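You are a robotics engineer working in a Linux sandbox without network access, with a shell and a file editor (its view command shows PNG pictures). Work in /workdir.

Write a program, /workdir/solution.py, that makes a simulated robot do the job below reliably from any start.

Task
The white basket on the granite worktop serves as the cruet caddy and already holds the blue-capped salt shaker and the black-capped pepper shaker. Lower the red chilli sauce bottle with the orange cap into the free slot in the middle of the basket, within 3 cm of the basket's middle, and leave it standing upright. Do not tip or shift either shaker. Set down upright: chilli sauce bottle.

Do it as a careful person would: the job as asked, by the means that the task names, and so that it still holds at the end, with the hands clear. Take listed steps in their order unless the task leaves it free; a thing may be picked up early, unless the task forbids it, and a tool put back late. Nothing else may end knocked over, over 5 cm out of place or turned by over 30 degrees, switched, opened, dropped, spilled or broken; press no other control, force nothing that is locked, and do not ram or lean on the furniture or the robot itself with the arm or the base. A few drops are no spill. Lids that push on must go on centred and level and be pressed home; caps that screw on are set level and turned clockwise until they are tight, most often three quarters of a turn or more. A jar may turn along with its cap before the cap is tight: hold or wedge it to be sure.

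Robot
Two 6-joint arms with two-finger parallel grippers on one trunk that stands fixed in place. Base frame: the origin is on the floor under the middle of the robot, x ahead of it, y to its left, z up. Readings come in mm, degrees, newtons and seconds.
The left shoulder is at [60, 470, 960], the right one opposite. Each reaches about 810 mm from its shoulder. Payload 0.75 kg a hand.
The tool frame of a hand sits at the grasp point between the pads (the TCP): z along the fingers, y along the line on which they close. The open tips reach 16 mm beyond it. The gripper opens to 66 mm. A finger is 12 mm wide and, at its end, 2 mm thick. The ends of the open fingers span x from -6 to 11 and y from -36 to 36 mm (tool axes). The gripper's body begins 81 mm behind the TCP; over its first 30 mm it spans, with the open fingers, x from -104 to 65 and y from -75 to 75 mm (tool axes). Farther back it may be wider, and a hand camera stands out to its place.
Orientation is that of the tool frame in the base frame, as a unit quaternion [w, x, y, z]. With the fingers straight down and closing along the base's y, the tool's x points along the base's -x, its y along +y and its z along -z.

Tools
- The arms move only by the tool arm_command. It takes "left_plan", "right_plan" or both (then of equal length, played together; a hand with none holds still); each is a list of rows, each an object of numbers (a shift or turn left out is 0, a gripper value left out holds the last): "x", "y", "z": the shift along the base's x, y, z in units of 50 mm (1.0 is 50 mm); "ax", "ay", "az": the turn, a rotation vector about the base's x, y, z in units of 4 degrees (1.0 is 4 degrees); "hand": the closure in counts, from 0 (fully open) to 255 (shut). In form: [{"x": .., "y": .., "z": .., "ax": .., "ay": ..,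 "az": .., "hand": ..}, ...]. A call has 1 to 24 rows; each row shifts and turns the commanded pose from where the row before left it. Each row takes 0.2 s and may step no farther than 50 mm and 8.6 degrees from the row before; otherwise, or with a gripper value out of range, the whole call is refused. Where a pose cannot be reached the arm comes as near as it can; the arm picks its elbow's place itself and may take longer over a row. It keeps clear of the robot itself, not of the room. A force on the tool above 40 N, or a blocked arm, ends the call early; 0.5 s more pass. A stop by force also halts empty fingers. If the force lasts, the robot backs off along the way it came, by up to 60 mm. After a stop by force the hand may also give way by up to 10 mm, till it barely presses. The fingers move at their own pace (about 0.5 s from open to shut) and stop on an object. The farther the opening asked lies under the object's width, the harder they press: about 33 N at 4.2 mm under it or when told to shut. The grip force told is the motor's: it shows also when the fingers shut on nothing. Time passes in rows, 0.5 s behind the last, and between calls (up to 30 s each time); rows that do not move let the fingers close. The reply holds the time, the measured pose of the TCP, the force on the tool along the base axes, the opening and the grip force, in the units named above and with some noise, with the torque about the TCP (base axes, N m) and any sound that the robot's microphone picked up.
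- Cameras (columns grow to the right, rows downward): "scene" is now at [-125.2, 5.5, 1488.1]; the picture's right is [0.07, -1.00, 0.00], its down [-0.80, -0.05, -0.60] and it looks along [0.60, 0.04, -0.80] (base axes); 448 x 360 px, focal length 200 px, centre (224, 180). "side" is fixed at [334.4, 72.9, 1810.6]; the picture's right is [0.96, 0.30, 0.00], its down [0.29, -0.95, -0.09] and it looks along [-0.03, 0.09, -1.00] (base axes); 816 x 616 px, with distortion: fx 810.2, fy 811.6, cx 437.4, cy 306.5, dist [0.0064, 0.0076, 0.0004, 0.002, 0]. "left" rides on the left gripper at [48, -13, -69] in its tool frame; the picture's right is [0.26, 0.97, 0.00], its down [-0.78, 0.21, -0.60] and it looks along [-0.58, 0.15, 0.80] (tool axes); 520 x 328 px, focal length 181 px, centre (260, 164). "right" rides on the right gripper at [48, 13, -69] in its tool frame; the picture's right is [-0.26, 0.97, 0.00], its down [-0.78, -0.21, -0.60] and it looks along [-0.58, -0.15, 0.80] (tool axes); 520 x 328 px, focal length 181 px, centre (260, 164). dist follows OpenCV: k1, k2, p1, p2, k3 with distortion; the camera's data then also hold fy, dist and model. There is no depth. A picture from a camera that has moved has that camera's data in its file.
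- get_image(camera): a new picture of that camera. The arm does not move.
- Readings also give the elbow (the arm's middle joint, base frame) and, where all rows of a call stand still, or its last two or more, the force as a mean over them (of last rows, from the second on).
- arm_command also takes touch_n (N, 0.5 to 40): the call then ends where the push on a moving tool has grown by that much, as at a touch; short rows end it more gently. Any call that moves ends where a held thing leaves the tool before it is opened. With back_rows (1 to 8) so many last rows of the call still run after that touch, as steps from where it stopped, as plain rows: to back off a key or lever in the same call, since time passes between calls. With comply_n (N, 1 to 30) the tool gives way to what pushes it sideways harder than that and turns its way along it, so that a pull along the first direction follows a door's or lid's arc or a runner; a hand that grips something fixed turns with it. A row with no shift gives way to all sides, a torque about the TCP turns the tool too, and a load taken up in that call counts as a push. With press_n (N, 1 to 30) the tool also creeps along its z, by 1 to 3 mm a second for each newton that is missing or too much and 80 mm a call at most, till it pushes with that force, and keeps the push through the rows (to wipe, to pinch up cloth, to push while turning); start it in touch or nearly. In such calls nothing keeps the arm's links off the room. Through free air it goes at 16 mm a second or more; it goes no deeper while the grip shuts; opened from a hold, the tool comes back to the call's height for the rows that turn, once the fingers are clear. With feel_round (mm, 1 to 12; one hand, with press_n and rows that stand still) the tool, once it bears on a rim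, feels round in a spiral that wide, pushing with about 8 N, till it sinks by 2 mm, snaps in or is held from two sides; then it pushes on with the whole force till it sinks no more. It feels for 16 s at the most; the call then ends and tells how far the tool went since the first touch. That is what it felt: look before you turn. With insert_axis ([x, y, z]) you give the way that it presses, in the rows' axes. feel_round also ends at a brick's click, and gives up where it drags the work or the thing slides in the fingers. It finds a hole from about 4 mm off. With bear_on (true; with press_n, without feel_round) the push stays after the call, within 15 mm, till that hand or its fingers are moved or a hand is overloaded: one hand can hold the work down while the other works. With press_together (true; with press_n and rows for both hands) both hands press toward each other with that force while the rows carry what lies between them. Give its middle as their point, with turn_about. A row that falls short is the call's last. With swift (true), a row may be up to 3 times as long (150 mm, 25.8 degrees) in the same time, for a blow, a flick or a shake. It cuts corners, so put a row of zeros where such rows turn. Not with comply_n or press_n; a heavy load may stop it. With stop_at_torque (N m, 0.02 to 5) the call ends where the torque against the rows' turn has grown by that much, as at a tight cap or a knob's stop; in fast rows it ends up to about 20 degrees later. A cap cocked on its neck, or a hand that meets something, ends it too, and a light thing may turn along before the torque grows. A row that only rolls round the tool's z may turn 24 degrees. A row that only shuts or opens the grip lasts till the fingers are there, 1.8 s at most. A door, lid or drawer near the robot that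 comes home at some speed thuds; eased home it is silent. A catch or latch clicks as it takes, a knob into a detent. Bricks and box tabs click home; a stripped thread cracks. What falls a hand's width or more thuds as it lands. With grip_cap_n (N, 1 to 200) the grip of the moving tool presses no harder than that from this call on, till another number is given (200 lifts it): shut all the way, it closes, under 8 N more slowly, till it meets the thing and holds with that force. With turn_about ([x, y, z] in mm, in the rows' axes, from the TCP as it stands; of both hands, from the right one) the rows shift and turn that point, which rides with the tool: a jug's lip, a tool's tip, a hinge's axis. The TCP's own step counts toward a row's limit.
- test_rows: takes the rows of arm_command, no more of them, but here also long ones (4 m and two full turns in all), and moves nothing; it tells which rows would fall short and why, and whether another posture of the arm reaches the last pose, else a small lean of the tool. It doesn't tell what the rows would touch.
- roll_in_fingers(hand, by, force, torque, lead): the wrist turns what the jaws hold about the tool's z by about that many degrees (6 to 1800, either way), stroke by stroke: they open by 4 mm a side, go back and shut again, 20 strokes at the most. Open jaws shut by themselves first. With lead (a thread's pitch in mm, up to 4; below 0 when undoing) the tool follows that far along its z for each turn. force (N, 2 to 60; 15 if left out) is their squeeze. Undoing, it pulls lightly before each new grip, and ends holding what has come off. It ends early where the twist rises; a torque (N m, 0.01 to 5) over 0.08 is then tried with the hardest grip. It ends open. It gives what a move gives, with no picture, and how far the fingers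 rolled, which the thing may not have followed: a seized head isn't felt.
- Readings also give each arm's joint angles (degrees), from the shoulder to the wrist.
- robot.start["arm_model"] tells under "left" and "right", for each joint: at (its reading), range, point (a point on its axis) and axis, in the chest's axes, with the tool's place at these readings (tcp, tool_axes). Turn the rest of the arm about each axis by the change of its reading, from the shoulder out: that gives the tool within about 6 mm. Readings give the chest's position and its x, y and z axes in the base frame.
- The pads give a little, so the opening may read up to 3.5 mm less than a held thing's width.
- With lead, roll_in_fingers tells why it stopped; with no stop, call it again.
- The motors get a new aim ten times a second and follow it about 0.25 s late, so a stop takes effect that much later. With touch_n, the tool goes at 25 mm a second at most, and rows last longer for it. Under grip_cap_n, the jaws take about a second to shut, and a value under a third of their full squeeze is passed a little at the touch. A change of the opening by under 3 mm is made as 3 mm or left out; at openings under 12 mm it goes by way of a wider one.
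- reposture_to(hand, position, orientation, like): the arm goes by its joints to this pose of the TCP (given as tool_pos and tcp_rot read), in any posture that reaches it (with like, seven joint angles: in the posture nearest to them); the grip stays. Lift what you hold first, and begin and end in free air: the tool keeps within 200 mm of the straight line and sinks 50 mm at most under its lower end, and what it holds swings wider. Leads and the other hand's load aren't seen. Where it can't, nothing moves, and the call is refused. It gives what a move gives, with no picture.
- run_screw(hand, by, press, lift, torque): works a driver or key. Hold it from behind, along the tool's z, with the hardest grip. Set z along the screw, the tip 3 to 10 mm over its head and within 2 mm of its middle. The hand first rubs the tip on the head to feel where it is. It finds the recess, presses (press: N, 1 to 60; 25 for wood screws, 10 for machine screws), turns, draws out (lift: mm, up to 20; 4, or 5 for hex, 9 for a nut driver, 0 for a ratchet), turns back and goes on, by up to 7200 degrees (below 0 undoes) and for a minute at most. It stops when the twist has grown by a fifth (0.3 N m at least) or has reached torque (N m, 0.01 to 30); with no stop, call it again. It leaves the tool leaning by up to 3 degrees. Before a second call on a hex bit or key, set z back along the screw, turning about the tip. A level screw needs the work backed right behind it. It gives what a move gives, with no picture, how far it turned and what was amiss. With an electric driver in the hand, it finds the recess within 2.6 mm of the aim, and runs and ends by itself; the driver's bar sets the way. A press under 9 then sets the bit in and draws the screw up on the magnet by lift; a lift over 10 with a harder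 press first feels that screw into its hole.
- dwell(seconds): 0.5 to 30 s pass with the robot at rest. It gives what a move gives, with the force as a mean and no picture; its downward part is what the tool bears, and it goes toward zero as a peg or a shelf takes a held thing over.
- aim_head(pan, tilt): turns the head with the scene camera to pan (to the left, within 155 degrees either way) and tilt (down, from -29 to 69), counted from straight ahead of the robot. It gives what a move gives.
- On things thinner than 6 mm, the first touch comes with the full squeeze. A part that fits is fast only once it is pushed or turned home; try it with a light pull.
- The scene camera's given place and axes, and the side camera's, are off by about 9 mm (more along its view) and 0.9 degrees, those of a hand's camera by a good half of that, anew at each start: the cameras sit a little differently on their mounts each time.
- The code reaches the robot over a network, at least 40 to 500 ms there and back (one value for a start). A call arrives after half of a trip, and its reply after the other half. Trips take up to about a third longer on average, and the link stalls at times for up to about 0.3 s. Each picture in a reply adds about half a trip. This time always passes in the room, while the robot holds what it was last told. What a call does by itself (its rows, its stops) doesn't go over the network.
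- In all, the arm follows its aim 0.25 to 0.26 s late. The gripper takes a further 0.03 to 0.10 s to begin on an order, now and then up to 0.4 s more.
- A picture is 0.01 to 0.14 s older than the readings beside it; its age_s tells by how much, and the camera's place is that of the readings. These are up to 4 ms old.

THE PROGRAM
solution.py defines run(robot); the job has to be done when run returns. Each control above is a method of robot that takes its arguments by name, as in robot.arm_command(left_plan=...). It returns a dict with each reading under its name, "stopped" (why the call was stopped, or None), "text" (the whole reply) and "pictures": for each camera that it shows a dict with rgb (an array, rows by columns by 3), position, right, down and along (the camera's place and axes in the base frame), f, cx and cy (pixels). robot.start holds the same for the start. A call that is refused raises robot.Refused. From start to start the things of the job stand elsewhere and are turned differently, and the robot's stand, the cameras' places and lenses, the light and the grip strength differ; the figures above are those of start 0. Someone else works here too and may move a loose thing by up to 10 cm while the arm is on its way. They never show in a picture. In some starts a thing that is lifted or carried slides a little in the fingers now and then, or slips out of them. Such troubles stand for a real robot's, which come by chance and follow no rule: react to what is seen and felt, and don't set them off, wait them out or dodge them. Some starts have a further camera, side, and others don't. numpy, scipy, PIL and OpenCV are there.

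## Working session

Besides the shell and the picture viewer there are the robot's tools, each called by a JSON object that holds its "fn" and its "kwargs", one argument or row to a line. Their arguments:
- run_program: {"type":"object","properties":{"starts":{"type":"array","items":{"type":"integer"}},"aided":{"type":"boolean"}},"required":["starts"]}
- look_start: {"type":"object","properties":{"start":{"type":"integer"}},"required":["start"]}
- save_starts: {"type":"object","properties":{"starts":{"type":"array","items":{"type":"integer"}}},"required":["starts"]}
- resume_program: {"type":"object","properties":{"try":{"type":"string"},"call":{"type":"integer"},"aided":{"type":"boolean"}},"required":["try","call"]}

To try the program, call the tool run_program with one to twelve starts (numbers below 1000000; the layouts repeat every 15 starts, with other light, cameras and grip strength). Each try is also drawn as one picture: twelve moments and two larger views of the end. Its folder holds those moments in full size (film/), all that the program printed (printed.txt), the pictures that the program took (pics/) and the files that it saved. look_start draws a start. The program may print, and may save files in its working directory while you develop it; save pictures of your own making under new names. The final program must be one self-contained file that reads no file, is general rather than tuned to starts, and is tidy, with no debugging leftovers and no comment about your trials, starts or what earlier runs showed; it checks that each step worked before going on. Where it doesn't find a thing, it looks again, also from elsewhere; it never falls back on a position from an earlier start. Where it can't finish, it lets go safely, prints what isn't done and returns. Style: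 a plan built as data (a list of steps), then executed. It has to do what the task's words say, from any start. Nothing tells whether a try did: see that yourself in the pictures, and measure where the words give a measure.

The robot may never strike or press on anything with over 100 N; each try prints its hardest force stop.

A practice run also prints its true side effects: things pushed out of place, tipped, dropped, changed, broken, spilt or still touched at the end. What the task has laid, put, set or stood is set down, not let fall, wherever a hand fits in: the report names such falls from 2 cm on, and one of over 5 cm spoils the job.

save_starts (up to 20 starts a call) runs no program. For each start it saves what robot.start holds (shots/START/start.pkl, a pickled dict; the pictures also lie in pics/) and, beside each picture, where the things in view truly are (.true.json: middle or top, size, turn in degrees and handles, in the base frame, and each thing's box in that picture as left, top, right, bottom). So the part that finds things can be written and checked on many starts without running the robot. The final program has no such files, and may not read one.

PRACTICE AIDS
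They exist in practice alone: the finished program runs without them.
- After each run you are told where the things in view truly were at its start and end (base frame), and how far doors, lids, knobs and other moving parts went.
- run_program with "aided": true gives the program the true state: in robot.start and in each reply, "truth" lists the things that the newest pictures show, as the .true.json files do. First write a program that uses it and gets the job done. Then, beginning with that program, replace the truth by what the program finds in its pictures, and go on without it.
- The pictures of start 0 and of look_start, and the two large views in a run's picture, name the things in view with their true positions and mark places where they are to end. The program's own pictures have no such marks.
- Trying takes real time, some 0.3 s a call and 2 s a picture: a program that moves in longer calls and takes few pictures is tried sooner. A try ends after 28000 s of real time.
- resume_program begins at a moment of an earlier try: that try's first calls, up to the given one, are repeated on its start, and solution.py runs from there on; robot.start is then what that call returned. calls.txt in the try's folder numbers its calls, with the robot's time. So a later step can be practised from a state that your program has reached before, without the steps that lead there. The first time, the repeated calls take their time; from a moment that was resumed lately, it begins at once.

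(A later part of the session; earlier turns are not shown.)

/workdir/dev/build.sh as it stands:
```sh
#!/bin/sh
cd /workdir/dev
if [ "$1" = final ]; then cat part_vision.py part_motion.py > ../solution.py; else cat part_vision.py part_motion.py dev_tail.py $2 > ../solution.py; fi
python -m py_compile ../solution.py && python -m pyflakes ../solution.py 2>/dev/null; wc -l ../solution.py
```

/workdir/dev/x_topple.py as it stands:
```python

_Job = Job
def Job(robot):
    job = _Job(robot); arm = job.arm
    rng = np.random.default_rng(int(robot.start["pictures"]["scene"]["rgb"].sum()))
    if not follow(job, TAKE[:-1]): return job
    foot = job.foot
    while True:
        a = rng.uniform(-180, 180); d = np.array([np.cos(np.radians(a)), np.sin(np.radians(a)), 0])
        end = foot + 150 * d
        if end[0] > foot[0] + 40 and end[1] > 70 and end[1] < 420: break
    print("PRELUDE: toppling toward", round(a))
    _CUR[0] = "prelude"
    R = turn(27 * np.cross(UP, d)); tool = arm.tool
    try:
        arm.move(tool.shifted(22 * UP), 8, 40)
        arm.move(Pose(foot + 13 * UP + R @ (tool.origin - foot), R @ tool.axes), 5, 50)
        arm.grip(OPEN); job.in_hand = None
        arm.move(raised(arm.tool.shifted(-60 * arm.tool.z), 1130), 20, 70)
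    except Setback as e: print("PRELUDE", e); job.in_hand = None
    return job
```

{"fn": "run_program", "kwargs": {
  "starts": [167,168,169,170,172,177]
}}

```text
start 167: the program crashed; ended at 16 s after 12 calls; force stops 0; side effects: none; picture: runs/019_start167/film.png
truly, at the start (base frame, mm): chilli sauce bottle middle [292.0, 188.0, 964.0], turned -12.0 degrees; white basket top [462.0, 195.0, 884.0], turned -90.0 degrees; salt shaker middle [462.0, 270.0, 932.0], turned -90.0 degrees; pepper shaker middle [462.0, 120.0, 932.0], turned -90.0 degrees; yellow plate middle [480.0, -420.0, 895.0], turned -90.0 degrees; salt flip cap middle [460.0, 270.0, 982.0], turned to -0.0 degrees (shut 0.0, open 125.0); lemon reamer middle [480.0, -615.0, 915.0], turned -90.0 degrees; lid middle [292.0, 188.0, 1043.0], turned -12.0 degrees; steel scourer middle [375.0, -685.0, 896.0], turned -90.0 degrees; white basket middle [462.0, 195.0, 925.0], turned -90.0 degrees; pepper flip cap middle [460.0, 120.0, 982.0], turned to -0.0 degrees (shut 0.0, open 125.0); yellow cup middle [420.0, -795.0, 905.0], turned -90.0 degrees; plate stand middle [720.0, -520.0, 948.0], turned -90.0 degrees; patterned plate middle [754.0, -520.0, 1003.0], turned -90.0 degrees; tap spout middle [668.0, -239.0, 968.0], turned to 0.0 degrees (shut -25.0, open 20.0); tap lever middle [740.0, -330.0, 997.0], turned to -0.0 degrees (shut 0.0, open 28.0)
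truly, at the end (base frame, mm): chilli sauce bottle middle [292.0, 188.0, 964.0], turned -12.0 degrees; white basket top [462.0, 195.0, 884.0], turned -90.0 degrees; salt shaker middle [462.0, 270.0, 932.0], turned -90.0 degrees; pepper shaker middle [462.0, 120.0, 932.0], turned -90.0 degrees; lid middle [292.0, 188.0, 1043.0], turned -12.0 degrees; yellow plate middle [480.0, -420.0, 895.0], turned -90.0 degrees; pepper flip cap middle [460.0, 120.0, 982.0], turned to -0.0 degrees (shut 0.0, open 125.0); salt flip cap middle [460.0, 270.0, 982.0], turned to -0.0 degrees (shut 0.0, open 125.0); white basket middle [462.0, 195.0, 925.0], turned -90.0 degrees; lemon reamer middle [480.0, -615.0, 915.0], turned -90.0 degrees; steel scourer middle [375.0, -685.0, 896.0], turned -90.0 degrees; yellow cup middle [420.0, -795.0, 905.0], turned -90.0 degrees; plate stand middle [720.0, -520.0, 948.0], turned -90.0 degrees; patterned plate middle [754.0, -520.0, 1003.0], turned -90.0 degrees; tap spout middle [668.0, -239.0, 968.0], turned to 0.0 degrees (shut -25.0, open 20.0); tap lever middle [740.0, -330.0, 997.0], turned to -0.0 degrees (shut 0.0, open 28.0)
truly, parts that move: salt flip cap turns from 0 (shut) to 125 (open) degrees: -0 at the start, -0 to -0 on the way, -0 at the end; pepper flip cap turns from 0 (shut) to 125 (open) degrees: -0 at the start, -0 to -0 on the way, -0 at the end; tap spout turns from -25 (shut) to 20 (open) degrees: 0 at the start, 0 to 0 on the way, 0 at the end; tap lever turns from 0 (shut) to 28 (open) degrees: -0 at the start, -0 to -0 on the way, -0 at the end
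Traceback (most recent call last):
  File "solution.py", line 1150, in run
    try: _run(_Spy(robot))
         ~~~~^^^^^^^^^^^^^
  File "solution.py", line 1103, in run
    job = Job(robot)
  File "solution.py", line 1158, in Job
    foot = job.foot
           ^^^^^^^^
  File "solution.py", line 707, in foot
    return bottle_point(self.held, 0)
                        ^^^^^^^^^
  File "solution.py", line 703, in held
    return self.arm.tool.times(self.in_hand)
           ~~~~~~~~~~~~~~~~~~~^^^^^^^^^^^^^^
  File "solution.py", line 100, in times
    return Pose(self.origin + self.axes @ inner.origin, self.axes @ inner.axes)
                                          ^^^^^^^^^^^^
AttributeError: 'NoneType' object has no attribute 'origin'

start 168: the program crashed; ended at 15 s after 11 calls; force stops 0; side effects: none; picture: runs/019_start168/film.png
truly, at the start (base frame, mm): chilli sauce bottle middle [324.0, 211.0, 964.0], turned 78.0 degrees; white basket top [526.0, 145.0, 884.0], turned -90.0 degrees; salt shaker middle [526.0, 220.0, 932.0], turned -90.0 degrees; pepper shaker middle [526.0, 70.0, 932.0], turned -90.0 degrees; lid middle [324.0, 211.0, 1043.0], turned 78.0 degrees; yellow plate middle [480.0, -470.0, 895.0], turned -90.0 degrees; lemon reamer middle [480.0, -665.0, 915.0], turned -90.0 degrees; steel scourer middle [375.0, -735.0, 896.0], turned -90.0 degrees; salt flip cap middle [524.0, 220.0, 982.0], turned to -0.0 degrees (shut 0.0, open 125.0); tap spout middle [668.0, -289.0, 968.0], turned to 0.0 degrees (shut -25.0, open 20.0); tap lever middle [740.0, -380.0, 997.0], turned to -0.0 degrees (shut 0.0, open 28.0); pepper flip cap middle [524.0, 70.0, 982.0], turned to -0.0 degrees (shut 0.0, open 125.0); plate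 stand middle [720.0, -570.0, 948.0], turned -90.0 degrees; patterned plate middle [754.0, -570.0, 1003.0], turned -90.0 degrees; white basket middle [526.0, 145.0, 925.0], turned -90.0 degrees; yellow cup middle [420.0, -845.0, 905.0], turned -90.0 degrees
truly, at the end (base frame, mm): chilli sauce bottle middle [324.0, 211.0, 964.0], turned 78.0 degrees; white basket top [526.0, 145.0, 884.0], turned -90.0 degrees; salt shaker middle [526.0, 220.0, 932.0], turned -90.0 degrees; pepper shaker middle [526.0, 70.0, 932.0], turned -90.0 degrees; lid middle [324.0, 211.0, 1043.0], turned 78.0 degrees; yellow plate middle [480.0, -470.0, 895.0], turned -90.0 degrees; salt flip cap middle [524.0, 220.0, 982.0], turned to -0.0 degrees (shut 0.0, open 125.0); white basket middle [526.0, 145.0, 925.0], turned -90.0 degrees; pepper flip cap middle [524.0, 70.0, 982.0], turned to -0.0 degrees (shut 0.0, open 125.0); lemon reamer middle [480.0, -665.0, 915.0], turned -90.0 degrees; steel scourer middle [375.0, -735.0, 896.0], turned -90.0 degrees; tap spout middle [668.0, -289.0, 968.0], turned to 0.0 degrees (shut -25.0, open 20.0); tap lever middle [740.0, -380.0, 997.0], turned to -0.0 degrees (shut 0.0, open 28.0); plate stand middle [720.0, -570.0, 948.0], turned -90.0 degrees; patterned plate middle [754.0, -570.0, 1003.0], turned -90.0 degrees; yellow cup middle [420.0, -845.0, 905.0], turned -90.0 degrees
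truly, parts that move: salt flip cap turns from 0 (shut) to 125 (open) degrees: -0 at the start, -0 to -0 on the way, -0 at the end; tap spout turns from -25 (shut) to 20 (open) degrees: 0 at the start, 0 to 0 on the way, 0 at the end; tap lever turns from 0 (shut) to 28 (open) degrees: -0 at the start, -0 to -0 on the way, -0 at the end; pepper flip cap turns from 0 (shut) to 125 (open) degrees: -0 at the start, -0 to -0 on the way, -0 at the end
Traceback (most recent call last):
  File "solution.py", line 1150, in run
    try: _run(_Spy(robot))
         ~~~~^^^^^^^^^^^^^
  File "solution.py", line 1103, in run
    job = Job(robot)
  File "solution.py", line 1158, in Job
    foot = job.foot
           ^^^^^^^^
  File "solution.py", line 707, in foot
    return bottle_point(self.held, 0)
                        ^^^^^^^^^
  File "solution.py", line 703, in held
    return self.arm.tool.times(self.in_hand)
           ~~~~~~~~~~~~~~~~~~~^^^^^^^^^^^^^^
  File "solution.py", line 100, in times
    return Pose(self.origin + self.axes @ inner.origin, self.axes @ inner.axes)
                                          ^^^^^^^^^^^^
AttributeError: 'NoneType' object has no attribute 'origin'

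start 169: the program crashed; ended at 21 s after 16 calls; force stops 0; side effects: none; picture: runs/019_start169/film.png
truly, at the start (base frame, mm): chilli sauce bottle middle [393.0, 163.0, 964.0], turned -71.0 degrees; white basket top [541.0, 195.0, 884.0], turned -90.0 degrees; salt shaker middle [541.0, 270.0, 932.0], turned -90.0 degrees; pepper shaker middle [541.0, 120.0, 932.0], turned -90.0 degrees; lid middle [393.0, 163.0, 1043.0], turned -71.0 degrees; salt flip cap middle [539.0, 270.0, 982.0], turned to -0.0 degrees (shut 0.0, open 125.0); pepper flip cap middle [539.0, 120.0, 982.0], turned to -0.0 degrees (shut 0.0, open 125.0); white basket middle [541.0, 195.0, 925.0], turned -90.0 degrees; tap spout middle [668.0, -239.0, 968.0], turned to 0.0 degrees (shut -25.0, open 20.0)
truly, at the end (base frame, mm): chilli sauce bottle middle [393.0, 163.0, 964.0], turned -71.0 degrees; white basket top [541.0, 195.0, 884.0], turned -90.0 degrees; salt shaker middle [541.0, 270.0, 932.0], turned -90.0 degrees; pepper shaker middle [541.0, 120.0, 932.0], turned -90.0 degrees; lid middle [393.0, 163.0, 1043.0], turned -71.0 degrees; pepper flip cap middle [539.0, 120.0, 982.0], turned to -0.0 degrees (shut 0.0, open 125.0); salt flip cap middle [539.0, 270.0, 982.0], turned to -0.0 degrees (shut 0.0, open 125.0); white basket middle [541.0, 195.0, 925.0], turned -90.0 degrees; yellow plate middle [480.0, -420.0, 895.0], turned -90.0 degrees; lemon reamer middle [480.0, -615.0, 915.0], turned -90.0 degrees; steel scourer middle [375.0, -685.0, 896.0], turned -90.0 degrees; tap spout middle [668.0, -239.0, 968.0], turned to 0.0 degrees (shut -25.0, open 20.0); tap lever middle [740.0, -330.0, 997.0], turned to -0.0 degrees (shut 0.0, open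 28.0)
truly, parts that move: salt flip cap turns from 0 (shut) to 125 (open) degrees: -0 at the start, -0 to -0 on the way, -0 at the end; pepper flip cap turns from 0 (shut) to 125 (open) degrees: -0 at the start, -0 to -0 on the way, -0 at the end; tap spout turns from -25 (shut) to 20 (open) degrees: 0 at the start, 0 to 0 on the way, 0 at the end; tap lever turns from 0 (shut) to 28 (open) degrees: -0 at the start, -0 to -0 on the way, -0 at the end
Traceback (most recent call last):
  File "solution.py", line 1150, in run
    try: _run(_Spy(robot))
         ~~~~^^^^^^^^^^^^^
  File "solution.py", line 1103, in run
    job = Job(robot)
  File "solution.py", line 1158, in Job
    foot = job.foot
           ^^^^^^^^
  File "solution.py", line 707, in foot
    return bottle_point(self.held, 0)
                        ^^^^^^^^^
  File "solution.py", line 703, in held
    return self.arm.tool.times(self.in_hand)
           ~~~~~~~~~~~~~~~~~~~^^^^^^^^^^^^^^
  File "solution.py", line 100, in times
    return Pose(self.origin + self.axes @ inner.origin, self.axes @ inner.axes)
                                          ^^^^^^^^^^^^
AttributeError: 'NoneType' object has no attribute 'origin'

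start 170: the program crashed; ended at 21 s after 14 calls; force stops 0; side effects: none; picture: runs/019_start170/film.png
truly, at the start (base frame, mm): chilli sauce bottle middle [333.0, 118.0, 964.0], turned 83.0 degrees; white basket top [478.0, 195.0, 884.0], turned -90.0 degrees; salt shaker middle [478.0, 270.0, 932.0], turned -90.0 degrees; pepper shaker middle [478.0, 120.0, 932.0], turned -90.0 degrees; lid middle [333.0, 118.0, 1043.0], turned 83.0 degrees; salt flip cap middle [476.0, 270.0, 982.0], turned to -0.0 degrees (shut 0.0, open 125.0); pepper flip cap middle [476.0, 120.0, 982.0], turned to -0.0 degrees (shut 0.0, open 125.0); white basket middle [478.0, 195.0, 925.0], turned -90.0 degrees; tap spout middle [668.0, -239.0, 968.0], turned to 0.0 degrees (shut -25.0, open 20.0)
truly, at the end (base frame, mm): chilli sauce bottle middle [333.0, 118.0, 964.0], turned 83.0 degrees; white basket top [478.0, 195.0, 884.0], turned -90.0 degrees; salt shaker middle [478.0, 270.0, 932.0], turned -90.0 degrees; pepper shaker middle [478.0, 120.0, 932.0], turned -90.0 degrees; lid middle [333.0, 118.0, 1043.0], turned 83.0 degrees; pepper flip cap middle [476.0, 120.0, 982.0], turned to -0.0 degrees (shut 0.0, open 125.0); white basket middle [478.0, 195.0, 925.0], turned -90.0 degrees; salt flip cap middle [476.0, 270.0, 982.0], turned to -0.0 degrees (shut 0.0, open 125.0); yellow plate middle [480.0, -420.0, 895.0], turned -90.0 degrees; lemon reamer middle [480.0, -615.0, 915.0], turned -90.0 degrees; steel scourer middle [375.0, -685.0, 896.0], turned -90.0 degrees; tap spout middle [668.0, -239.0, 968.0], turned to 0.0 degrees (shut -25.0, open 20.0); tap lever middle [740.0, -330.0, 997.0], turned to -0.0 degrees (shut 0.0, open 28.0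); yellow cup middle [420.0, -795.0, 905.0], turned -90.0 degrees; patterned plate middle [753.0, -520.0, 1003.0], turned -90.0 degrees; plate stand middle [720.0, -520.0, 948.0], turned -90.0 degrees
truly, parts that move: salt flip cap turns from 0 (shut) to 125 (open) degrees: -0 at the start, -0 to -0 on the way, -0 at the end; pepper flip cap turns from 0 (shut) to 125 (open) degrees: -0 at the start, -0 to -0 on the way, -0 at the end; tap spout turns from -25 (shut) to 20 (open) degrees: 0 at the start, 0 to 0 on the way, 0 at the end; tap lever turns from 0 (shut) to 28 (open) degrees: -0 at the start, -0 to -0 on the way, -0 at the end
Traceback (most recent call last):
  File "solution.py", line 1150, in run
    try: _run(_Spy(robot))
         ~~~~^^^^^^^^^^^^^
  File "solution.py", line 1103, in run
    job = Job(robot)
  File "solution.py", line 1158, in Job
    foot = job.foot
           ^^^^^^^^
  File "solution.py", line 707, in foot
    return bottle_point(self.held, 0)
                        ^^^^^^^^^
  File "solution.py", line 703, in held
    return self.arm.tool.times(self.in_hand)
           ~~~~~~~~~~~~~~~~~~~^^^^^^^^^^^^^^
  File "solution.py", line 100, in times
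    return Pose(self.origin + self.axes @ inner.origin, self.axes @ inner.axes)
                                          ^^^^^^^^^^^^
AttributeError: 'NoneType' object has no attribute 'origin'

start 172: the program crashed; ended at 14 s after 10 calls; force stops 0; side effects: none; picture: runs/019_start172/film.png
truly, at the start (base frame, mm): chilli sauce bottle middle [346.0, 204.0, 964.0], turned 168.0 degrees; white basket top [505.0, 145.0, 884.0], turned -90.0 degrees; salt shaker middle [505.0, 220.0, 932.0], turned -90.0 degrees; pepper shaker middle [505.0, 70.0, 932.0], turned -90.0 degrees; yellow plate middle [480.0, -470.0, 895.0], turned -90.0 degrees; lid middle [346.0, 204.0, 1043.0], turned 168.0 degrees; lemon reamer middle [480.0, -665.0, 915.0], turned -90.0 degrees; steel scourer middle [375.0, -735.0, 896.0], turned -90.0 degrees; salt flip cap middle [503.0, 220.0, 982.0], turned to -0.0 degrees (shut 0.0, open 125.0); tap spout middle [668.0, -289.0, 968.0], turned to 0.0 degrees (shut -25.0, open 20.0); tap lever middle [740.0, -380.0, 997.0], turned to -0.0 degrees (shut 0.0, open 28.0); plate stand middle [720.0, -570.0, 948.0], turned -90.0 degrees; patterned plate middle [754.0, -570.0, 1003.0], turned -90.0 degrees; pepper flip cap middle [503.0, 70.0, 982.0], turned to -0.0 degrees (shut 0.0, open 125.0); white basket middle [505.0, 145.0, 925.0], turned -90.0 degrees; yellow cup middle [420.0, -845.0, 905.0], turned -90.0 degrees
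truly, at the end (base frame, mm): chilli sauce bottle middle [346.0, 204.0, 964.0], turned 168.0 degrees; white basket top [505.0, 145.0, 884.0], turned -90.0 degrees; salt shaker middle [505.0, 220.0, 932.0], turned -90.0 degrees; pepper shaker middle [505.0, 70.0, 932.0], turned -90.0 degrees; lid middle [346.0, 204.0, 1043.0], turned 168.0 degrees; salt flip cap middle [503.0, 220.0, 982.0], turned to -0.0 degrees (shut 0.0, open 125.0); yellow plate middle [480.0, -470.0, 895.0], turned -90.0 degrees; white basket middle [505.0, 145.0, 925.0], turned -90.0 degrees; pepper flip cap middle [503.0, 70.0, 982.0], turned to -0.0 degrees (shut 0.0, open 125.0); lemon reamer middle [480.0, -665.0, 915.0], turned -90.0 degrees; steel scourer middle [375.0, -735.0, 896.0], turned -90.0 degrees; tap spout middle [668.0, -289.0, 968.0], turned to 0.0 degrees (shut -25.0, open 20.0); tap lever middle [740.0, -380.0, 997.0], turned to -0.0 degrees (shut 0.0, open 28.0); plate stand middle [720.0, -570.0, 948.0], turned -90.0 degrees; patterned plate middle [754.0, -570.0, 1003.0], turned -90.0 degrees; yellow cup middle [420.0, -845.0, 905.0], turned -90.0 degrees
truly, parts that move: salt flip cap turns from 0 (shut) to 125 (open) degrees: -0 at the start, -0 to -0 on the way, -0 at the end; tap spout turns from -25 (shut) to 20 (open) degrees: 0 at the start, 0 to 0 on the way, 0 at the end; tap lever turns from 0 (shut) to 28 (open) degrees: -0 at the start, -0 to -0 on the way, -0 at the end; pepper flip cap turns from 0 (shut) to 125 (open) degrees: -0 at the start, -0 to -0 on the way, -0 at the end
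Traceback (most recent call last):
  File "solution.py", line 1150, in run
    try: _run(_Spy(robot))
         ~~~~^^^^^^^^^^^^^
  File "solution.py", line 1103, in run
    job = Job(robot)
  File "solution.py", line 1158, in Job
    foot = job.foot
           ^^^^^^^^
  File "solution.py", line 707, in foot
    return bottle_point(self.held, 0)
                        ^^^^^^^^^
  File "solution.py", line 703, in held
    return self.arm.tool.times(self.in_hand)
           ~~~~~~~~~~~~~~~~~~~^^^^^^^^^^^^^^
  File "solution.py", line 100, in times
    return Pose(self.origin + self.axes @ inner.origin, self.axes @ inner.axes)
                                          ^^^^^^^^^^^^
AttributeError: 'NoneType' object has no attribute 'origin'

start 177: the program crashed; ended at 13 s after 11 calls; force stops 0; side effects: none; picture: runs/019_start177/film.png
truly, at the start (base frame, mm): chilli sauce bottle middle [292.0, 236.0, 964.0], turned -67.0 degrees; white basket top [539.0, 245.0, 884.0], turned -90.0 degrees; salt shaker middle [539.0, 320.0, 932.0], turned -90.0 degrees; pepper shaker middle [539.0, 170.0, 932.0], turned -90.0 degrees; lid middle [292.0, 236.0, 1043.0], turned -67.0 degrees; lemon reamer middle [480.0, -565.0, 915.0], turned -90.0 degrees; yellow plate middle [480.0, -370.0, 895.0], turned -90.0 degrees; steel scourer middle [375.0, -635.0, 896.0], turned -90.0 degrees; yellow cup middle [420.0, -745.0, 905.0], turned -90.0 degrees; salt flip cap middle [537.0, 320.0, 982.0], turned to -0.0 degrees (shut 0.0, open 125.0); plate stand middle [720.0, -470.0, 948.0], turned -90.0 degrees; patterned plate middle [754.0, -470.0, 1003.0], turned -90.0 degrees; pepper flip cap middle [537.0, 170.0, 982.0], turned to -0.0 degrees (shut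 0.0, open 125.0); vinegar bottle middle [565.0, -815.0, 1004.0], turned -110.0 degrees; tap lever middle [740.0, -280.0, 997.0], turned to -0.0 degrees (shut 0.0, open 28.0); tap spout middle [668.0, -189.0, 968.0], turned to 0.0 degrees (shut -25.0, open 20.0)
truly, at the end (base frame, mm): chilli sauce bottle middle [292.0, 236.0, 964.0], turned -67.0 degrees; white basket top [539.0, 245.0, 884.0], turned -90.0 degrees; salt shaker middle [539.0, 320.0, 932.0], turned -90.0 degrees; pepper shaker middle [539.0, 170.0, 932.0], turned -90.0 degrees; lid middle [292.0, 236.0, 1043.0], turned -67.0 degrees; lemon reamer middle [480.0, -565.0, 915.0], turned -90.0 degrees; yellow plate middle [480.0, -370.0, 895.0], turned -90.0 degrees; steel scourer middle [375.0, -635.0, 896.0], turned -90.0 degrees; pepper flip cap middle [537.0, 170.0, 982.0], turned to -0.0 degrees (shut 0.0, open 125.0); salt flip cap middle [537.0, 320.0, 982.0], turned to -0.0 degrees (shut 0.0, open 125.0); white basket middle [539.0, 245.0, 925.0], turned -90.0 degrees; yellow cup middle [420.0, -745.0, 905.0], turned -90.0 degrees; plate stand middle [720.0, -470.0, 948.0], turned -90.0 degrees; patterned plate middle [754.0, -470.0, 1003.0], turned -90.0 degrees; vinegar bottle middle [565.0, -815.0, 1004.0], turned -110.0 degrees; tap lever middle [740.0, -280.0, 997.0], turned to -0.0 degrees (shut 0.0, open 28.0)
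truly, parts that move: salt flip cap turns from 0 (shut) to 125 (open) degrees: -0 at the start, -0 to -0 on the way, -0 at the end; pepper flip cap turns from 0 (shut) to 125 (open) degrees: -0 at the start, -0 to -0 on the way, -0 at the end; tap lever turns from 0 (shut) to 28 (open) degrees: -0 at the start, -0 to -0 on the way, -0 at the end; tap spout turns from -25 (shut) to 20 (open) degrees: 0 at the start, 0 to 0 on the way, 0 at the end
Traceback (most recent call last):
  File "solution.py", line 1150, in run
    try: _run(_Spy(robot))
         ~~~~^^^^^^^^^^^^^
  File "solution.py", line 1103, in run
    job = Job(robot)
  File "solution.py", line 1158, in Job
    foot = job.foot
           ^^^^^^^^
  File "solution.py", line 707, in foot
    return bottle_point(self.held, 0)
                        ^^^^^^^^^
  File "solution.py", line 703, in held
    return self.arm.tool.times(self.in_hand)
           ~~~~~~~~~~~~~~~~~~~^^^^^^^^^^^^^^
  File "solution.py", line 100, in times
    return Pose(self.origin + self.axes @ inner.origin, self.axes @ inner.axes)
                                          ^^^^^^^^^^^^
AttributeError: 'NoneType' object has no attribute 'origin'
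```

```bash
cd /workdir/dev; sed -i 's/TAKE\[:-1\]/TAKE/' x_topple.py; ./build.sh dev x_topple.py
```

```text
1172 ../solution.py
```

{"fn": "run_program", "kwargs": {
  "starts": [167,168,169,170,172,177]
}}

```text
start 167: the program ran to its end; ended at 208 s after 160 calls; force stops 0; side effects: chilli sauce bottle tipped; picture: runs/020_start167/film.png
truly, at the start (base frame, mm): chilli sauce bottle middle [292.0, 188.0, 964.0], turned -12.0 degrees; white basket top [462.0, 195.0, 884.0], turned -90.0 degrees; salt shaker middle [462.0, 270.0, 932.0], turned -90.0 degrees; pepper shaker middle [462.0, 120.0, 932.0], turned -90.0 degrees; yellow plate middle [480.0, -420.0, 895.0], turned -90.0 degrees; salt flip cap middle [460.0, 270.0, 982.0], turned to -0.0 degrees (shut 0.0, open 125.0); lemon reamer middle [480.0, -615.0, 915.0], turned -90.0 degrees; lid middle [292.0, 188.0, 1043.0], turned -12.0 degrees; steel scourer middle [375.0, -685.0, 896.0], turned -90.0 degrees; white basket middle [462.0, 195.0, 925.0], turned -90.0 degrees; pepper flip cap middle [460.0, 120.0, 982.0], turned to -0.0 degrees (shut 0.0, open 125.0); yellow cup middle [420.0, -795.0, 905.0], turned -90.0 degrees; plate stand middle [720.0, -520.0, 948.0], turned -90.0 degrees; patterned plate middle [754.0, -520.0, 1003.0], turned -90.0 degrees; tap spout middle [668.0, -239.0, 968.0], turned to 0.0 degrees (shut -25.0, open 20.0); tap lever middle [740.0, -330.0, 997.0], turned to -0.0 degrees (shut 0.0, open 28.0)
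truly, at the end (base frame, mm): white basket top [462.0, 195.0, 884.0], turned -90.0 degrees; salt shaker middle [462.0, 270.0, 932.0], turned -90.0 degrees; pepper shaker middle [462.0, 120.0, 932.0], turned -90.0 degrees; yellow plate middle [480.0, -420.0, 895.0], turned -90.0 degrees; lemon reamer middle [480.0, -615.0, 915.0], turned -90.0 degrees; steel scourer middle [375.0, -685.0, 896.0], turned -90.0 degrees; salt flip cap middle [460.0, 270.0, 982.0], turned to -0.0 degrees (shut 0.0, open 125.0); yellow cup middle [420.0, -795.0, 905.0], turned -90.0 degrees; plate stand middle [720.0, -520.0, 948.0], turned -90.0 degrees; patterned plate middle [754.0, -520.0, 1003.0], turned -90.0 degrees; tap spout middle [668.0, -239.0, 968.0], turned to 0.0 degrees (shut -25.0, open 20.0); white basket middle [462.0, 195.0, 925.0], turned -90.0 degrees; pepper flip cap middle [460.0, 120.0, 982.0], turned to -0.0 degrees (shut 0.0, open 125.0); tap lever middle [740.0, -330.0, 997.0], turned to -0.0 degrees (shut 0.0, open 28.0); vinegar bottle middle [565.0, -865.0, 1004.0], turned -110.0 degrees
truly, parts that move: salt flip cap turns from 0 (shut) to 125 (open) degrees: -0 at the start, -0 to -0 on the way, -0 at the end; pepper flip cap turns from 0 (shut) to 125 (open) degrees: -0 at the start, -0 to -0 on the way, -0 at the end; tap spout turns from -25 (shut) to 20 (open) degrees: 0 at the start, 0 to 0 on the way, 0 at the end; tap lever turns from 0 (shut) to 28 (open) degrees: -0 at the start, -0 to -0 on the way, -0 at the end
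PRELUDE: toppling toward 74
Couldn't stand the bottle on the worktop: stopped in row 7 (left hand): the held thing left the tool; the commanded pose is now the measured one.
Couldn't stand the bottle on the worktop: stopped in row 10 (left hand): the held thing left the tool; the commanded pose is now the measured one.
Couldn't find the bottle and the basket: the bottle and the basket with its shakers aren't both to be seen.
Couldn't find the bottle and the basket: the bottle and the basket with its shakers aren't both to be seen.
Couldn't find the bottle and the basket: the bottle and the basket with its shakers aren't both to be seen.
Couldn't find the bottle and the basket: the bottle and the basket with its shakers aren't both to be seen.
Couldn't find the bottle and the basket: the bottle and the basket with its shakers aren't both to be seen.
Couldn't find the bottle and the basket: the bottle and the basket with its shakers aren't both to be seen.
Couldn't find the bottle and the basket: the bottle and the basket with its shakers aren't both to be seen.
Couldn't find the bottle and the basket: the bottle and the basket with its shakers aren't both to be seen.
Not done: the bottle isn't known to stand upright in the middle of the basket.

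start 168: the program ran to its end; ended at 324 s after 216 calls; force stops 0; side effects: none; picture: runs/020_start168/film.png
truly, at the start (base frame, mm): chilli sauce bottle middle [324.0, 211.0, 964.0], turned 78.0 degrees; white basket top [526.0, 145.0, 884.0], turned -90.0 degrees; salt shaker middle [526.0, 220.0, 932.0], turned -90.0 degrees; pepper shaker middle [526.0, 70.0, 932.0], turned -90.0 degrees; lid middle [324.0, 211.0, 1043.0], turned 78.0 degrees; yellow plate middle [480.0, -470.0, 895.0], turned -90.0 degrees; lemon reamer middle [480.0, -665.0, 915.0], turned -90.0 degrees; steel scourer middle [375.0, -735.0, 896.0], turned -90.0 degrees; salt flip cap middle [524.0, 220.0, 982.0], turned to -0.0 degrees (shut 0.0, open 125.0); tap spout middle [668.0, -289.0, 968.0], turned to 0.0 degrees (shut -25.0, open 20.0); tap lever middle [740.0, -380.0, 997.0], turned to -0.0 degrees (shut 0.0, open 28.0); pepper flip cap middle [524.0, 70.0, 982.0], turned to -0.0 degrees (shut 0.0, open 125.0); plate stand middle [720.0, -570.0, 948.0], turned -90.0 degrees; patterned plate middle [754.0, -570.0, 1003.0], turned -90.0 degrees; white basket middle [526.0, 145.0, 925.0], turned -90.0 degrees; yellow cup middle [420.0, -845.0, 905.0], turned -90.0 degrees
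truly, at the end (base frame, mm): chilli sauce bottle middle [535.0, 148.0, 968.0], turned 98.0 degrees; white basket top [533.0, 145.0, 884.0], turned -89.0 degrees; salt shaker middle [529.0, 219.0, 932.0], turned -89.0 degrees; pepper shaker middle [528.0, 70.0, 932.0], turned -89.0 degrees; yellow plate middle [480.0, -470.0, 895.0], turned -90.0 degrees; lemon reamer middle [480.0, -665.0, 915.0], turned -90.0 degrees; steel scourer middle [375.0, -735.0, 896.0], turned -90.0 degrees; tap spout middle [668.0, -289.0, 968.0], turned to 0.0 degrees (shut -25.0, open 20.0); salt flip cap middle [527.0, 219.0, 982.0], turned to -0.0 degrees (shut 0.0, open 125.0); tap lever middle [740.0, -380.0, 997.0], turned to -0.0 degrees (shut 0.0, open 28.0); plate stand middle [720.0, -570.0, 948.0], turned -90.0 degrees; lid middle [535.0, 148.0, 1047.0], turned 98.0 degrees; patterned plate middle [754.0, -570.0, 1003.0], turned -90.0 degrees; yellow cup middle [420.0, -845.0, 905.0], turned -90.0 degrees; white basket middle [533.0, 145.0, 925.0], turned -89.0 degrees; pepper flip cap middle [526.0, 70.0, 982.0], turned to -0.0 degrees (shut 0.0, open 125.0)
truly, parts that move: salt flip cap turns from 0 (shut) to 125 (open) degrees: -0 at the start, -0 to -0 on the way, -0 at the end; tap spout turns from -25 (shut) to 20 (open) degrees: 0 at the start, 0 to 0 on the way, 0 at the end; tap lever turns from 0 (shut) to 28 (open) degrees: -0 at the start, -0 to -0 on the way, -0 at the end; pepper flip cap turns from 0 (shut) to 125 (open) degrees: -0 at the start, -0 to -0 on the way, -0 at the end
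PRELUDE: toppling toward -41
Couldn't put the fingers round it: the bottle isn't where it was.
Couldn't put the fingers round it: the bottle isn't where it was.
Couldn't put the fingers round it: the hand stays 12 mm off its way to the bottle.
Couldn't put the fingers round it: the bottle isn't where it was.
Couldn't put the fingers round it: the hand stays 8 mm off its way to the bottle.
The bottle stands upright between the shakers, 1 mm from the basket's middle.

start 169: the program ran to its end; ended at 165 s after 127 calls; force stops 0; side effects: none; picture: runs/020_start169/film.png
truly, at the start (base frame, mm): chilli sauce bottle middle [393.0, 163.0, 964.0], turned -71.0 degrees; white basket top [541.0, 195.0, 884.0], turned -90.0 degrees; salt shaker middle [541.0, 270.0, 932.0], turned -90.0 degrees; pepper shaker middle [541.0, 120.0, 932.0], turned -90.0 degrees; lid middle [393.0, 163.0, 1043.0], turned -71.0 degrees; salt flip cap middle [539.0, 270.0, 982.0], turned to -0.0 degrees (shut 0.0, open 125.0); pepper flip cap middle [539.0, 120.0, 982.0], turned to -0.0 degrees (shut 0.0, open 125.0); white basket middle [541.0, 195.0, 925.0], turned -90.0 degrees; tap spout middle [668.0, -239.0, 968.0], turned to 0.0 degrees (shut -25.0, open 20.0)
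truly, at the end (base frame, mm): chilli sauce bottle middle [543.0, 197.0, 968.0], turned 168.0 degrees; white basket top [544.0, 195.0, 884.0], turned -89.0 degrees; salt shaker middle [542.0, 270.0, 932.0], turned -89.0 degrees; pepper shaker middle [544.0, 120.0, 932.0], turned -89.0 degrees; yellow plate middle [480.0, -420.0, 895.0], turned -90.0 degrees; lemon reamer middle [480.0, -615.0, 915.0], turned -90.0 degrees; salt flip cap middle [540.0, 270.0, 982.0], turned to -0.0 degrees (shut 0.0, open 125.0); lid middle [543.0, 197.0, 1047.0], turned 168.0 degrees; steel scourer middle [375.0, -685.0, 896.0], turned -90.0 degrees; tap spout middle [668.0, -239.0, 968.0], turned to 0.0 degrees (shut -25.0, open 20.0); white basket middle [544.0, 195.0, 925.0], turned -89.0 degrees; pepper flip cap middle [541.0, 119.0, 982.0], turned to -0.0 degrees (shut 0.0, open 125.0); tap lever middle [740.0, -330.0, 997.0], turned to -0.0 degrees (shut 0.0, open 28.0)
truly, parts that move: salt flip cap turns from 0 (shut) to 125 (open) degrees: -0 at the start, -0 to -0 on the way, -0 at the end; pepper flip cap turns from 0 (shut) to 125 (open) degrees: -0 at the start, -0 to -0 on the way, -0 at the end; tap spout turns from -25 (shut) to 20 (open) degrees: 0 at the start, 0 to 0 on the way, 0 at the end; tap lever turns from 0 (shut) to 28 (open) degrees: -0 at the start, -0 to -0 on the way, -0 at the end
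PRELUDE: toppling toward -13
Couldn't stand the bottle on the worktop: stopped in row 9 (left hand): the held thing left the tool; the commanded pose is now the measured one.
The bottle stands upright between the shakers, 3 mm from the basket's middle.

start 170: the program ran to its end; ended at 164 s after 144 calls; force stops 0; side effects: chilli sauce bottle tipped; chilli sauce bottle was dropped, not set down; picture: runs/020_start170/film.png
truly, at the start (base frame, mm): chilli sauce bottle middle [333.0, 118.0, 964.0], turned 83.0 degrees; white basket top [478.0, 195.0, 884.0], turned -90.0 degrees; salt shaker middle [478.0, 270.0, 932.0], turned -90.0 degrees; pepper shaker middle [478.0, 120.0, 932.0], turned -90.0 degrees; lid middle [333.0, 118.0, 1043.0], turned 83.0 degrees; salt flip cap middle [476.0, 270.0, 982.0], turned to -0.0 degrees (shut 0.0, open 125.0); pepper flip cap middle [476.0, 120.0, 982.0], turned to -0.0 degrees (shut 0.0, open 125.0); white basket middle [478.0, 195.0, 925.0], turned -90.0 degrees; tap spout middle [668.0, -239.0, 968.0], turned to 0.0 degrees (shut -25.0, open 20.0)
truly, at the end (base frame, mm): white basket top [478.0, 195.0, 884.0], turned -90.0 degrees; salt shaker middle [478.0, 270.0, 932.0], turned -90.0 degrees; pepper shaker middle [478.0, 120.0, 932.0], turned -90.0 degrees; yellow plate middle [480.0, -420.0, 895.0], turned -90.0 degrees; salt flip cap middle [476.0, 270.0, 982.0], turned to -0.0 degrees (shut 0.0, open 125.0); lemon reamer middle [480.0, -615.0, 915.0], turned -90.0 degrees; steel scourer middle [375.0, -685.0, 896.0], turned -90.0 degrees; white basket middle [478.0, 195.0, 925.0], turned -90.0 degrees; pepper flip cap middle [476.0, 120.0, 982.0], turned to -0.0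 degrees (shut 0.0, open 125.0); tap spout middle [668.0, -239.0, 968.0], turned to 0.0 degrees (shut -25.0, open 20.0); tap lever middle [740.0, -330.0, 997.0], turned to -0.0 degrees (shut 0.0, open 28.0); yellow cup middle [420.0, -795.0, 905.0], turned -90.0 degrees; patterned plate middle [753.0, -520.0, 1003.0], turned -90.0 degrees; plate stand middle [720.0, -520.0, 948.0], turned -90.0 degrees
truly, parts that move: salt flip cap turns from 0 (shut) to 125 (open) degrees: -0 at the start, -0 to -0 on the way, -0 at the end; pepper flip cap turns from 0 (shut) to 125 (open) degrees: -0 at the start, -0 to -0 on the way, -0 at the end; tap spout turns from -25 (shut) to 20 (open) degrees: 0 at the start, 0 to 0 on the way, 0 at the end; tap lever turns from 0 (shut) to 28 (open) degrees: -0 at the start, -0 to -0 on the way, -0 at the end
PRELUDE: toppling toward 59
Couldn't find the bottle and the basket: the bottle and the basket with its shakers aren't both to be seen.
Couldn't find the bottle and the basket: the bottle and the basket with its shakers aren't both to be seen.
Couldn't find the bottle and the basket: the bottle and the basket with its shakers aren't both to be seen.
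Couldn't find the bottle and the basket: the bottle and the basket with its shakers aren't both to be seen.
Couldn't find the bottle and the basket: the bottle and the basket with its shakers aren't both to be seen.
Couldn't find the bottle and the basket: the bottle and the basket with its shakers aren't both to be seen.
Couldn't find the bottle and the basket: the bottle and the basket with its shakers aren't both to be seen.
Couldn't find the bottle and the basket: the bottle and the basket with its shakers aren't both to be seen.
Couldn't find the bottle and the basket: the bottle and the basket with its shakers aren't both to be seen.
Couldn't find the bottle and the basket: the bottle and the basket with its shakers aren't both to be seen.
Not done: the bottle isn't known to stand upright in the middle of the basket.

start 172: the program ran to its end; ended at 169 s after 143 calls; force stops 0; side effects: chilli sauce bottle tipped; picture: runs/020_start172/film.png
truly, at the start (base frame, mm): chilli sauce bottle middle [346.0, 204.0, 964.0], turned 168.0 degrees; white basket top [505.0, 145.0, 884.0], turned -90.0 degrees; salt shaker middle [505.0, 220.0, 932.0], turned -90.0 degrees; pepper shaker middle [505.0, 70.0, 932.0], turned -90.0 degrees; yellow plate middle [480.0, -470.0, 895.0], turned -90.0 degrees; lid middle [346.0, 204.0, 1043.0], turned 168.0 degrees; lemon reamer middle [480.0, -665.0, 915.0], turned -90.0 degrees; steel scourer middle [375.0, -735.0, 896.0], turned -90.0 degrees; salt flip cap middle [503.0, 220.0, 982.0], turned to -0.0 degrees (shut 0.0, open 125.0); tap spout middle [668.0, -289.0, 968.0], turned to 0.0 degrees (shut -25.0, open 20.0); tap lever middle [740.0, -380.0, 997.0], turned to -0.0 degrees (shut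 0.0, open 28.0); plate stand middle [720.0, -570.0, 948.0], turned -90.0 degrees; patterned plate middle [754.0, -570.0, 1003.0], turned -90.0 degrees; pepper flip cap middle [503.0, 70.0, 982.0], turned to -0.0 degrees (shut 0.0, open 125.0); white basket middle [505.0, 145.0, 925.0], turned -90.0 degrees; yellow cup middle [420.0, -845.0, 905.0], turned -90.0 degrees
truly, at the end (base frame, mm): white basket top [505.0, 145.0, 884.0], turned -90.0 degrees; salt shaker middle [505.0, 220.0, 932.0], turned -90.0 degrees; pepper shaker middle [505.0, 70.0, 932.0], turned -90.0 degrees; yellow plate middle [480.0, -470.0, 895.0], turned -90.0 degrees; lemon reamer middle [480.0, -665.0, 915.0], turned -90.0 degrees; steel scourer middle [375.0, -735.0, 896.0], turned -90.0 degrees; salt flip cap middle [503.0, 220.0, 982.0], turned to -0.0 degrees (shut 0.0, open 125.0); tap spout middle [668.0, -289.0, 968.0], turned to 0.0 degrees (shut -25.0, open 20.0); tap lever middle [740.0, -380.0, 997.0], turned to -0.0 degrees (shut 0.0, open 28.0); plate stand middle [720.0, -570.0, 948.0], turned -90.0 degrees; patterned plate middle [754.0, -570.0, 1003.0], turned -90.0 degrees; yellow cup middle [420.0, -845.0, 905.0], turned -90.0 degrees; white basket middle [505.0, 145.0, 925.0], turned -90.0 degrees; pepper flip cap middle [503.0, 70.0, 982.0], turned to -0.0 degrees (shut 0.0, open 125.0); lid middle [745.0, 445.0, 1102.0], turned -95.0 degrees
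truly, parts that move: salt flip cap turns from 0 (shut) to 125 (open) degrees: -0 at the start, -0 to -0 on the way, -0 at the end; tap spout turns from -25 (shut) to 20 (open) degrees: 0 at the start, 0 to 0 on the way, 0 at the end; tap lever turns from 0 (shut) to 28 (open) degrees: -0 at the start, -0 to -0 on the way, -0 at the end; pepper flip cap turns from 0 (shut) to 125 (open) degrees: -0 at the start, -0 to -0 on the way, -0 at the end
PRELUDE: toppling toward 66
Couldn't find the bottle and the basket: the bottle and the basket with its shakers aren't both to be seen.
Couldn't find the bottle and the basket: the bottle and the basket with its shakers aren't both to be seen.
Couldn't find the bottle and the basket: the bottle and the basket with its shakers aren't both to be seen.
Couldn't find the bottle and the basket: the bottle and the basket with its shakers aren't both to be seen.
Couldn't find the bottle and the basket: the bottle and the basket with its shakers aren't both to be seen.
Couldn't find the bottle and the basket: the bottle and the basket with its shakers aren't both to be seen.
Couldn't find the bottle and the basket: the bottle and the basket with its shakers aren't both to be seen.
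Couldn't find the bottle and the basket: the bottle and the basket with its shakers aren't both to be seen.
Couldn't find the bottle and the basket: the bottle and the basket with its shakers aren't both to be seen.
Couldn't find the bottle and the basket: the bottle and the basket with its shakers aren't both to be seen.
Not done: the bottle isn't known to stand upright in the middle of the basket.

start 177: the program ran to its end; ended at 122 s after 94 calls; force stops 0; side effects: none; picture: runs/020_start177/film.png
truly, at the start (base frame, mm): chilli sauce bottle middle [292.0, 236.0, 964.0], turned -67.0 degrees; white basket top [539.0, 245.0, 884.0], turned -90.0 degrees; salt shaker middle [539.0, 320.0, 932.0], turned -90.0 degrees; pepper shaker middle [539.0, 170.0, 932.0], turned -90.0 degrees; lid middle [292.0, 236.0, 1043.0], turned -67.0 degrees; lemon reamer middle [480.0, -565.0, 915.0], turned -90.0 degrees; yellow plate middle [480.0, -370.0, 895.0], turned -90.0 degrees; steel scourer middle [375.0, -635.0, 896.0], turned -90.0 degrees; yellow cup middle [420.0, -745.0, 905.0], turned -90.0 degrees; salt flip cap middle [537.0, 320.0, 982.0], turned to -0.0 degrees (shut 0.0, open 125.0); plate stand middle [720.0, -470.0, 948.0], turned -90.0 degrees; patterned plate middle [754.0, -470.0, 1003.0], turned -90.0 degrees; pepper flip cap middle [537.0, 170.0, 982.0], turned to -0.0 degrees (shut 0.0, open 125.0); vinegar bottle middle [565.0, -815.0, 1004.0], turned -110.0 degrees; tap lever middle [740.0, -280.0, 997.0], turned to -0.0 degrees (shut 0.0, open 28.0); tap spout middle [668.0, -189.0, 968.0], turned to 0.0 degrees (shut -25.0, open 20.0)
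truly, at the end (base frame, mm): chilli sauce bottle middle [543.0, 244.0, 968.0], turned -167.0 degrees; white basket top [539.0, 245.0, 884.0], turned -90.0 degrees; salt shaker middle [539.0, 320.0, 932.0], turned -90.0 degrees; pepper shaker middle [539.0, 170.0, 932.0], turned -90.0 degrees; lemon reamer middle [480.0, -565.0, 915.0], turned -90.0 degrees; yellow plate middle [480.0, -370.0, 895.0], turned -90.0 degrees; steel scourer middle [375.0, -635.0, 896.0], turned -90.0 degrees; yellow cup middle [420.0, -745.0, 905.0], turned -90.0 degrees; lid middle [543.0, 244.0, 1047.0], turned -167.0 degrees; salt flip cap middle [537.0, 320.0, 982.0], turned to -0.0 degrees (shut 0.0, open 125.0); plate stand middle [720.0, -470.0, 948.0], turned -90.0 degrees; patterned plate middle [754.0, -470.0, 1003.0], turned -90.0 degrees; pepper flip cap middle [537.0, 170.0, 982.0], turned to -0.0 degrees (shut 0.0, open 125.0); vinegar bottle middle [565.0, -815.0, 1004.0], turned -110.0 degrees; tap lever middle [740.0, -280.0, 997.0], turned to -0.0 degrees (shut 0.0, open 28.0); white basket middle [539.0, 245.0, 925.0], turned -90.0 degrees
truly, parts that move: salt flip cap turns from 0 (shut) to 125 (open) degrees: -0 at the start, -0 to -0 on the way, -0 at the end; pepper flip cap turns from 0 (shut) to 125 (open) degrees: -0 at the start, -0 to -0 on the way, -0 at the end; tap lever turns from 0 (shut) to 28 (open) degrees: -0 at the start, -0 to -0 on the way, -0 at the end; tap spout turns from -25 (shut) to 20 (open) degrees: 0 at the start, 0 to 0 on the way, 0 at the end
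PRELUDE: toppling toward 59
The bottle stands upright between the shakers, 4 mm from the basket's middle.
```

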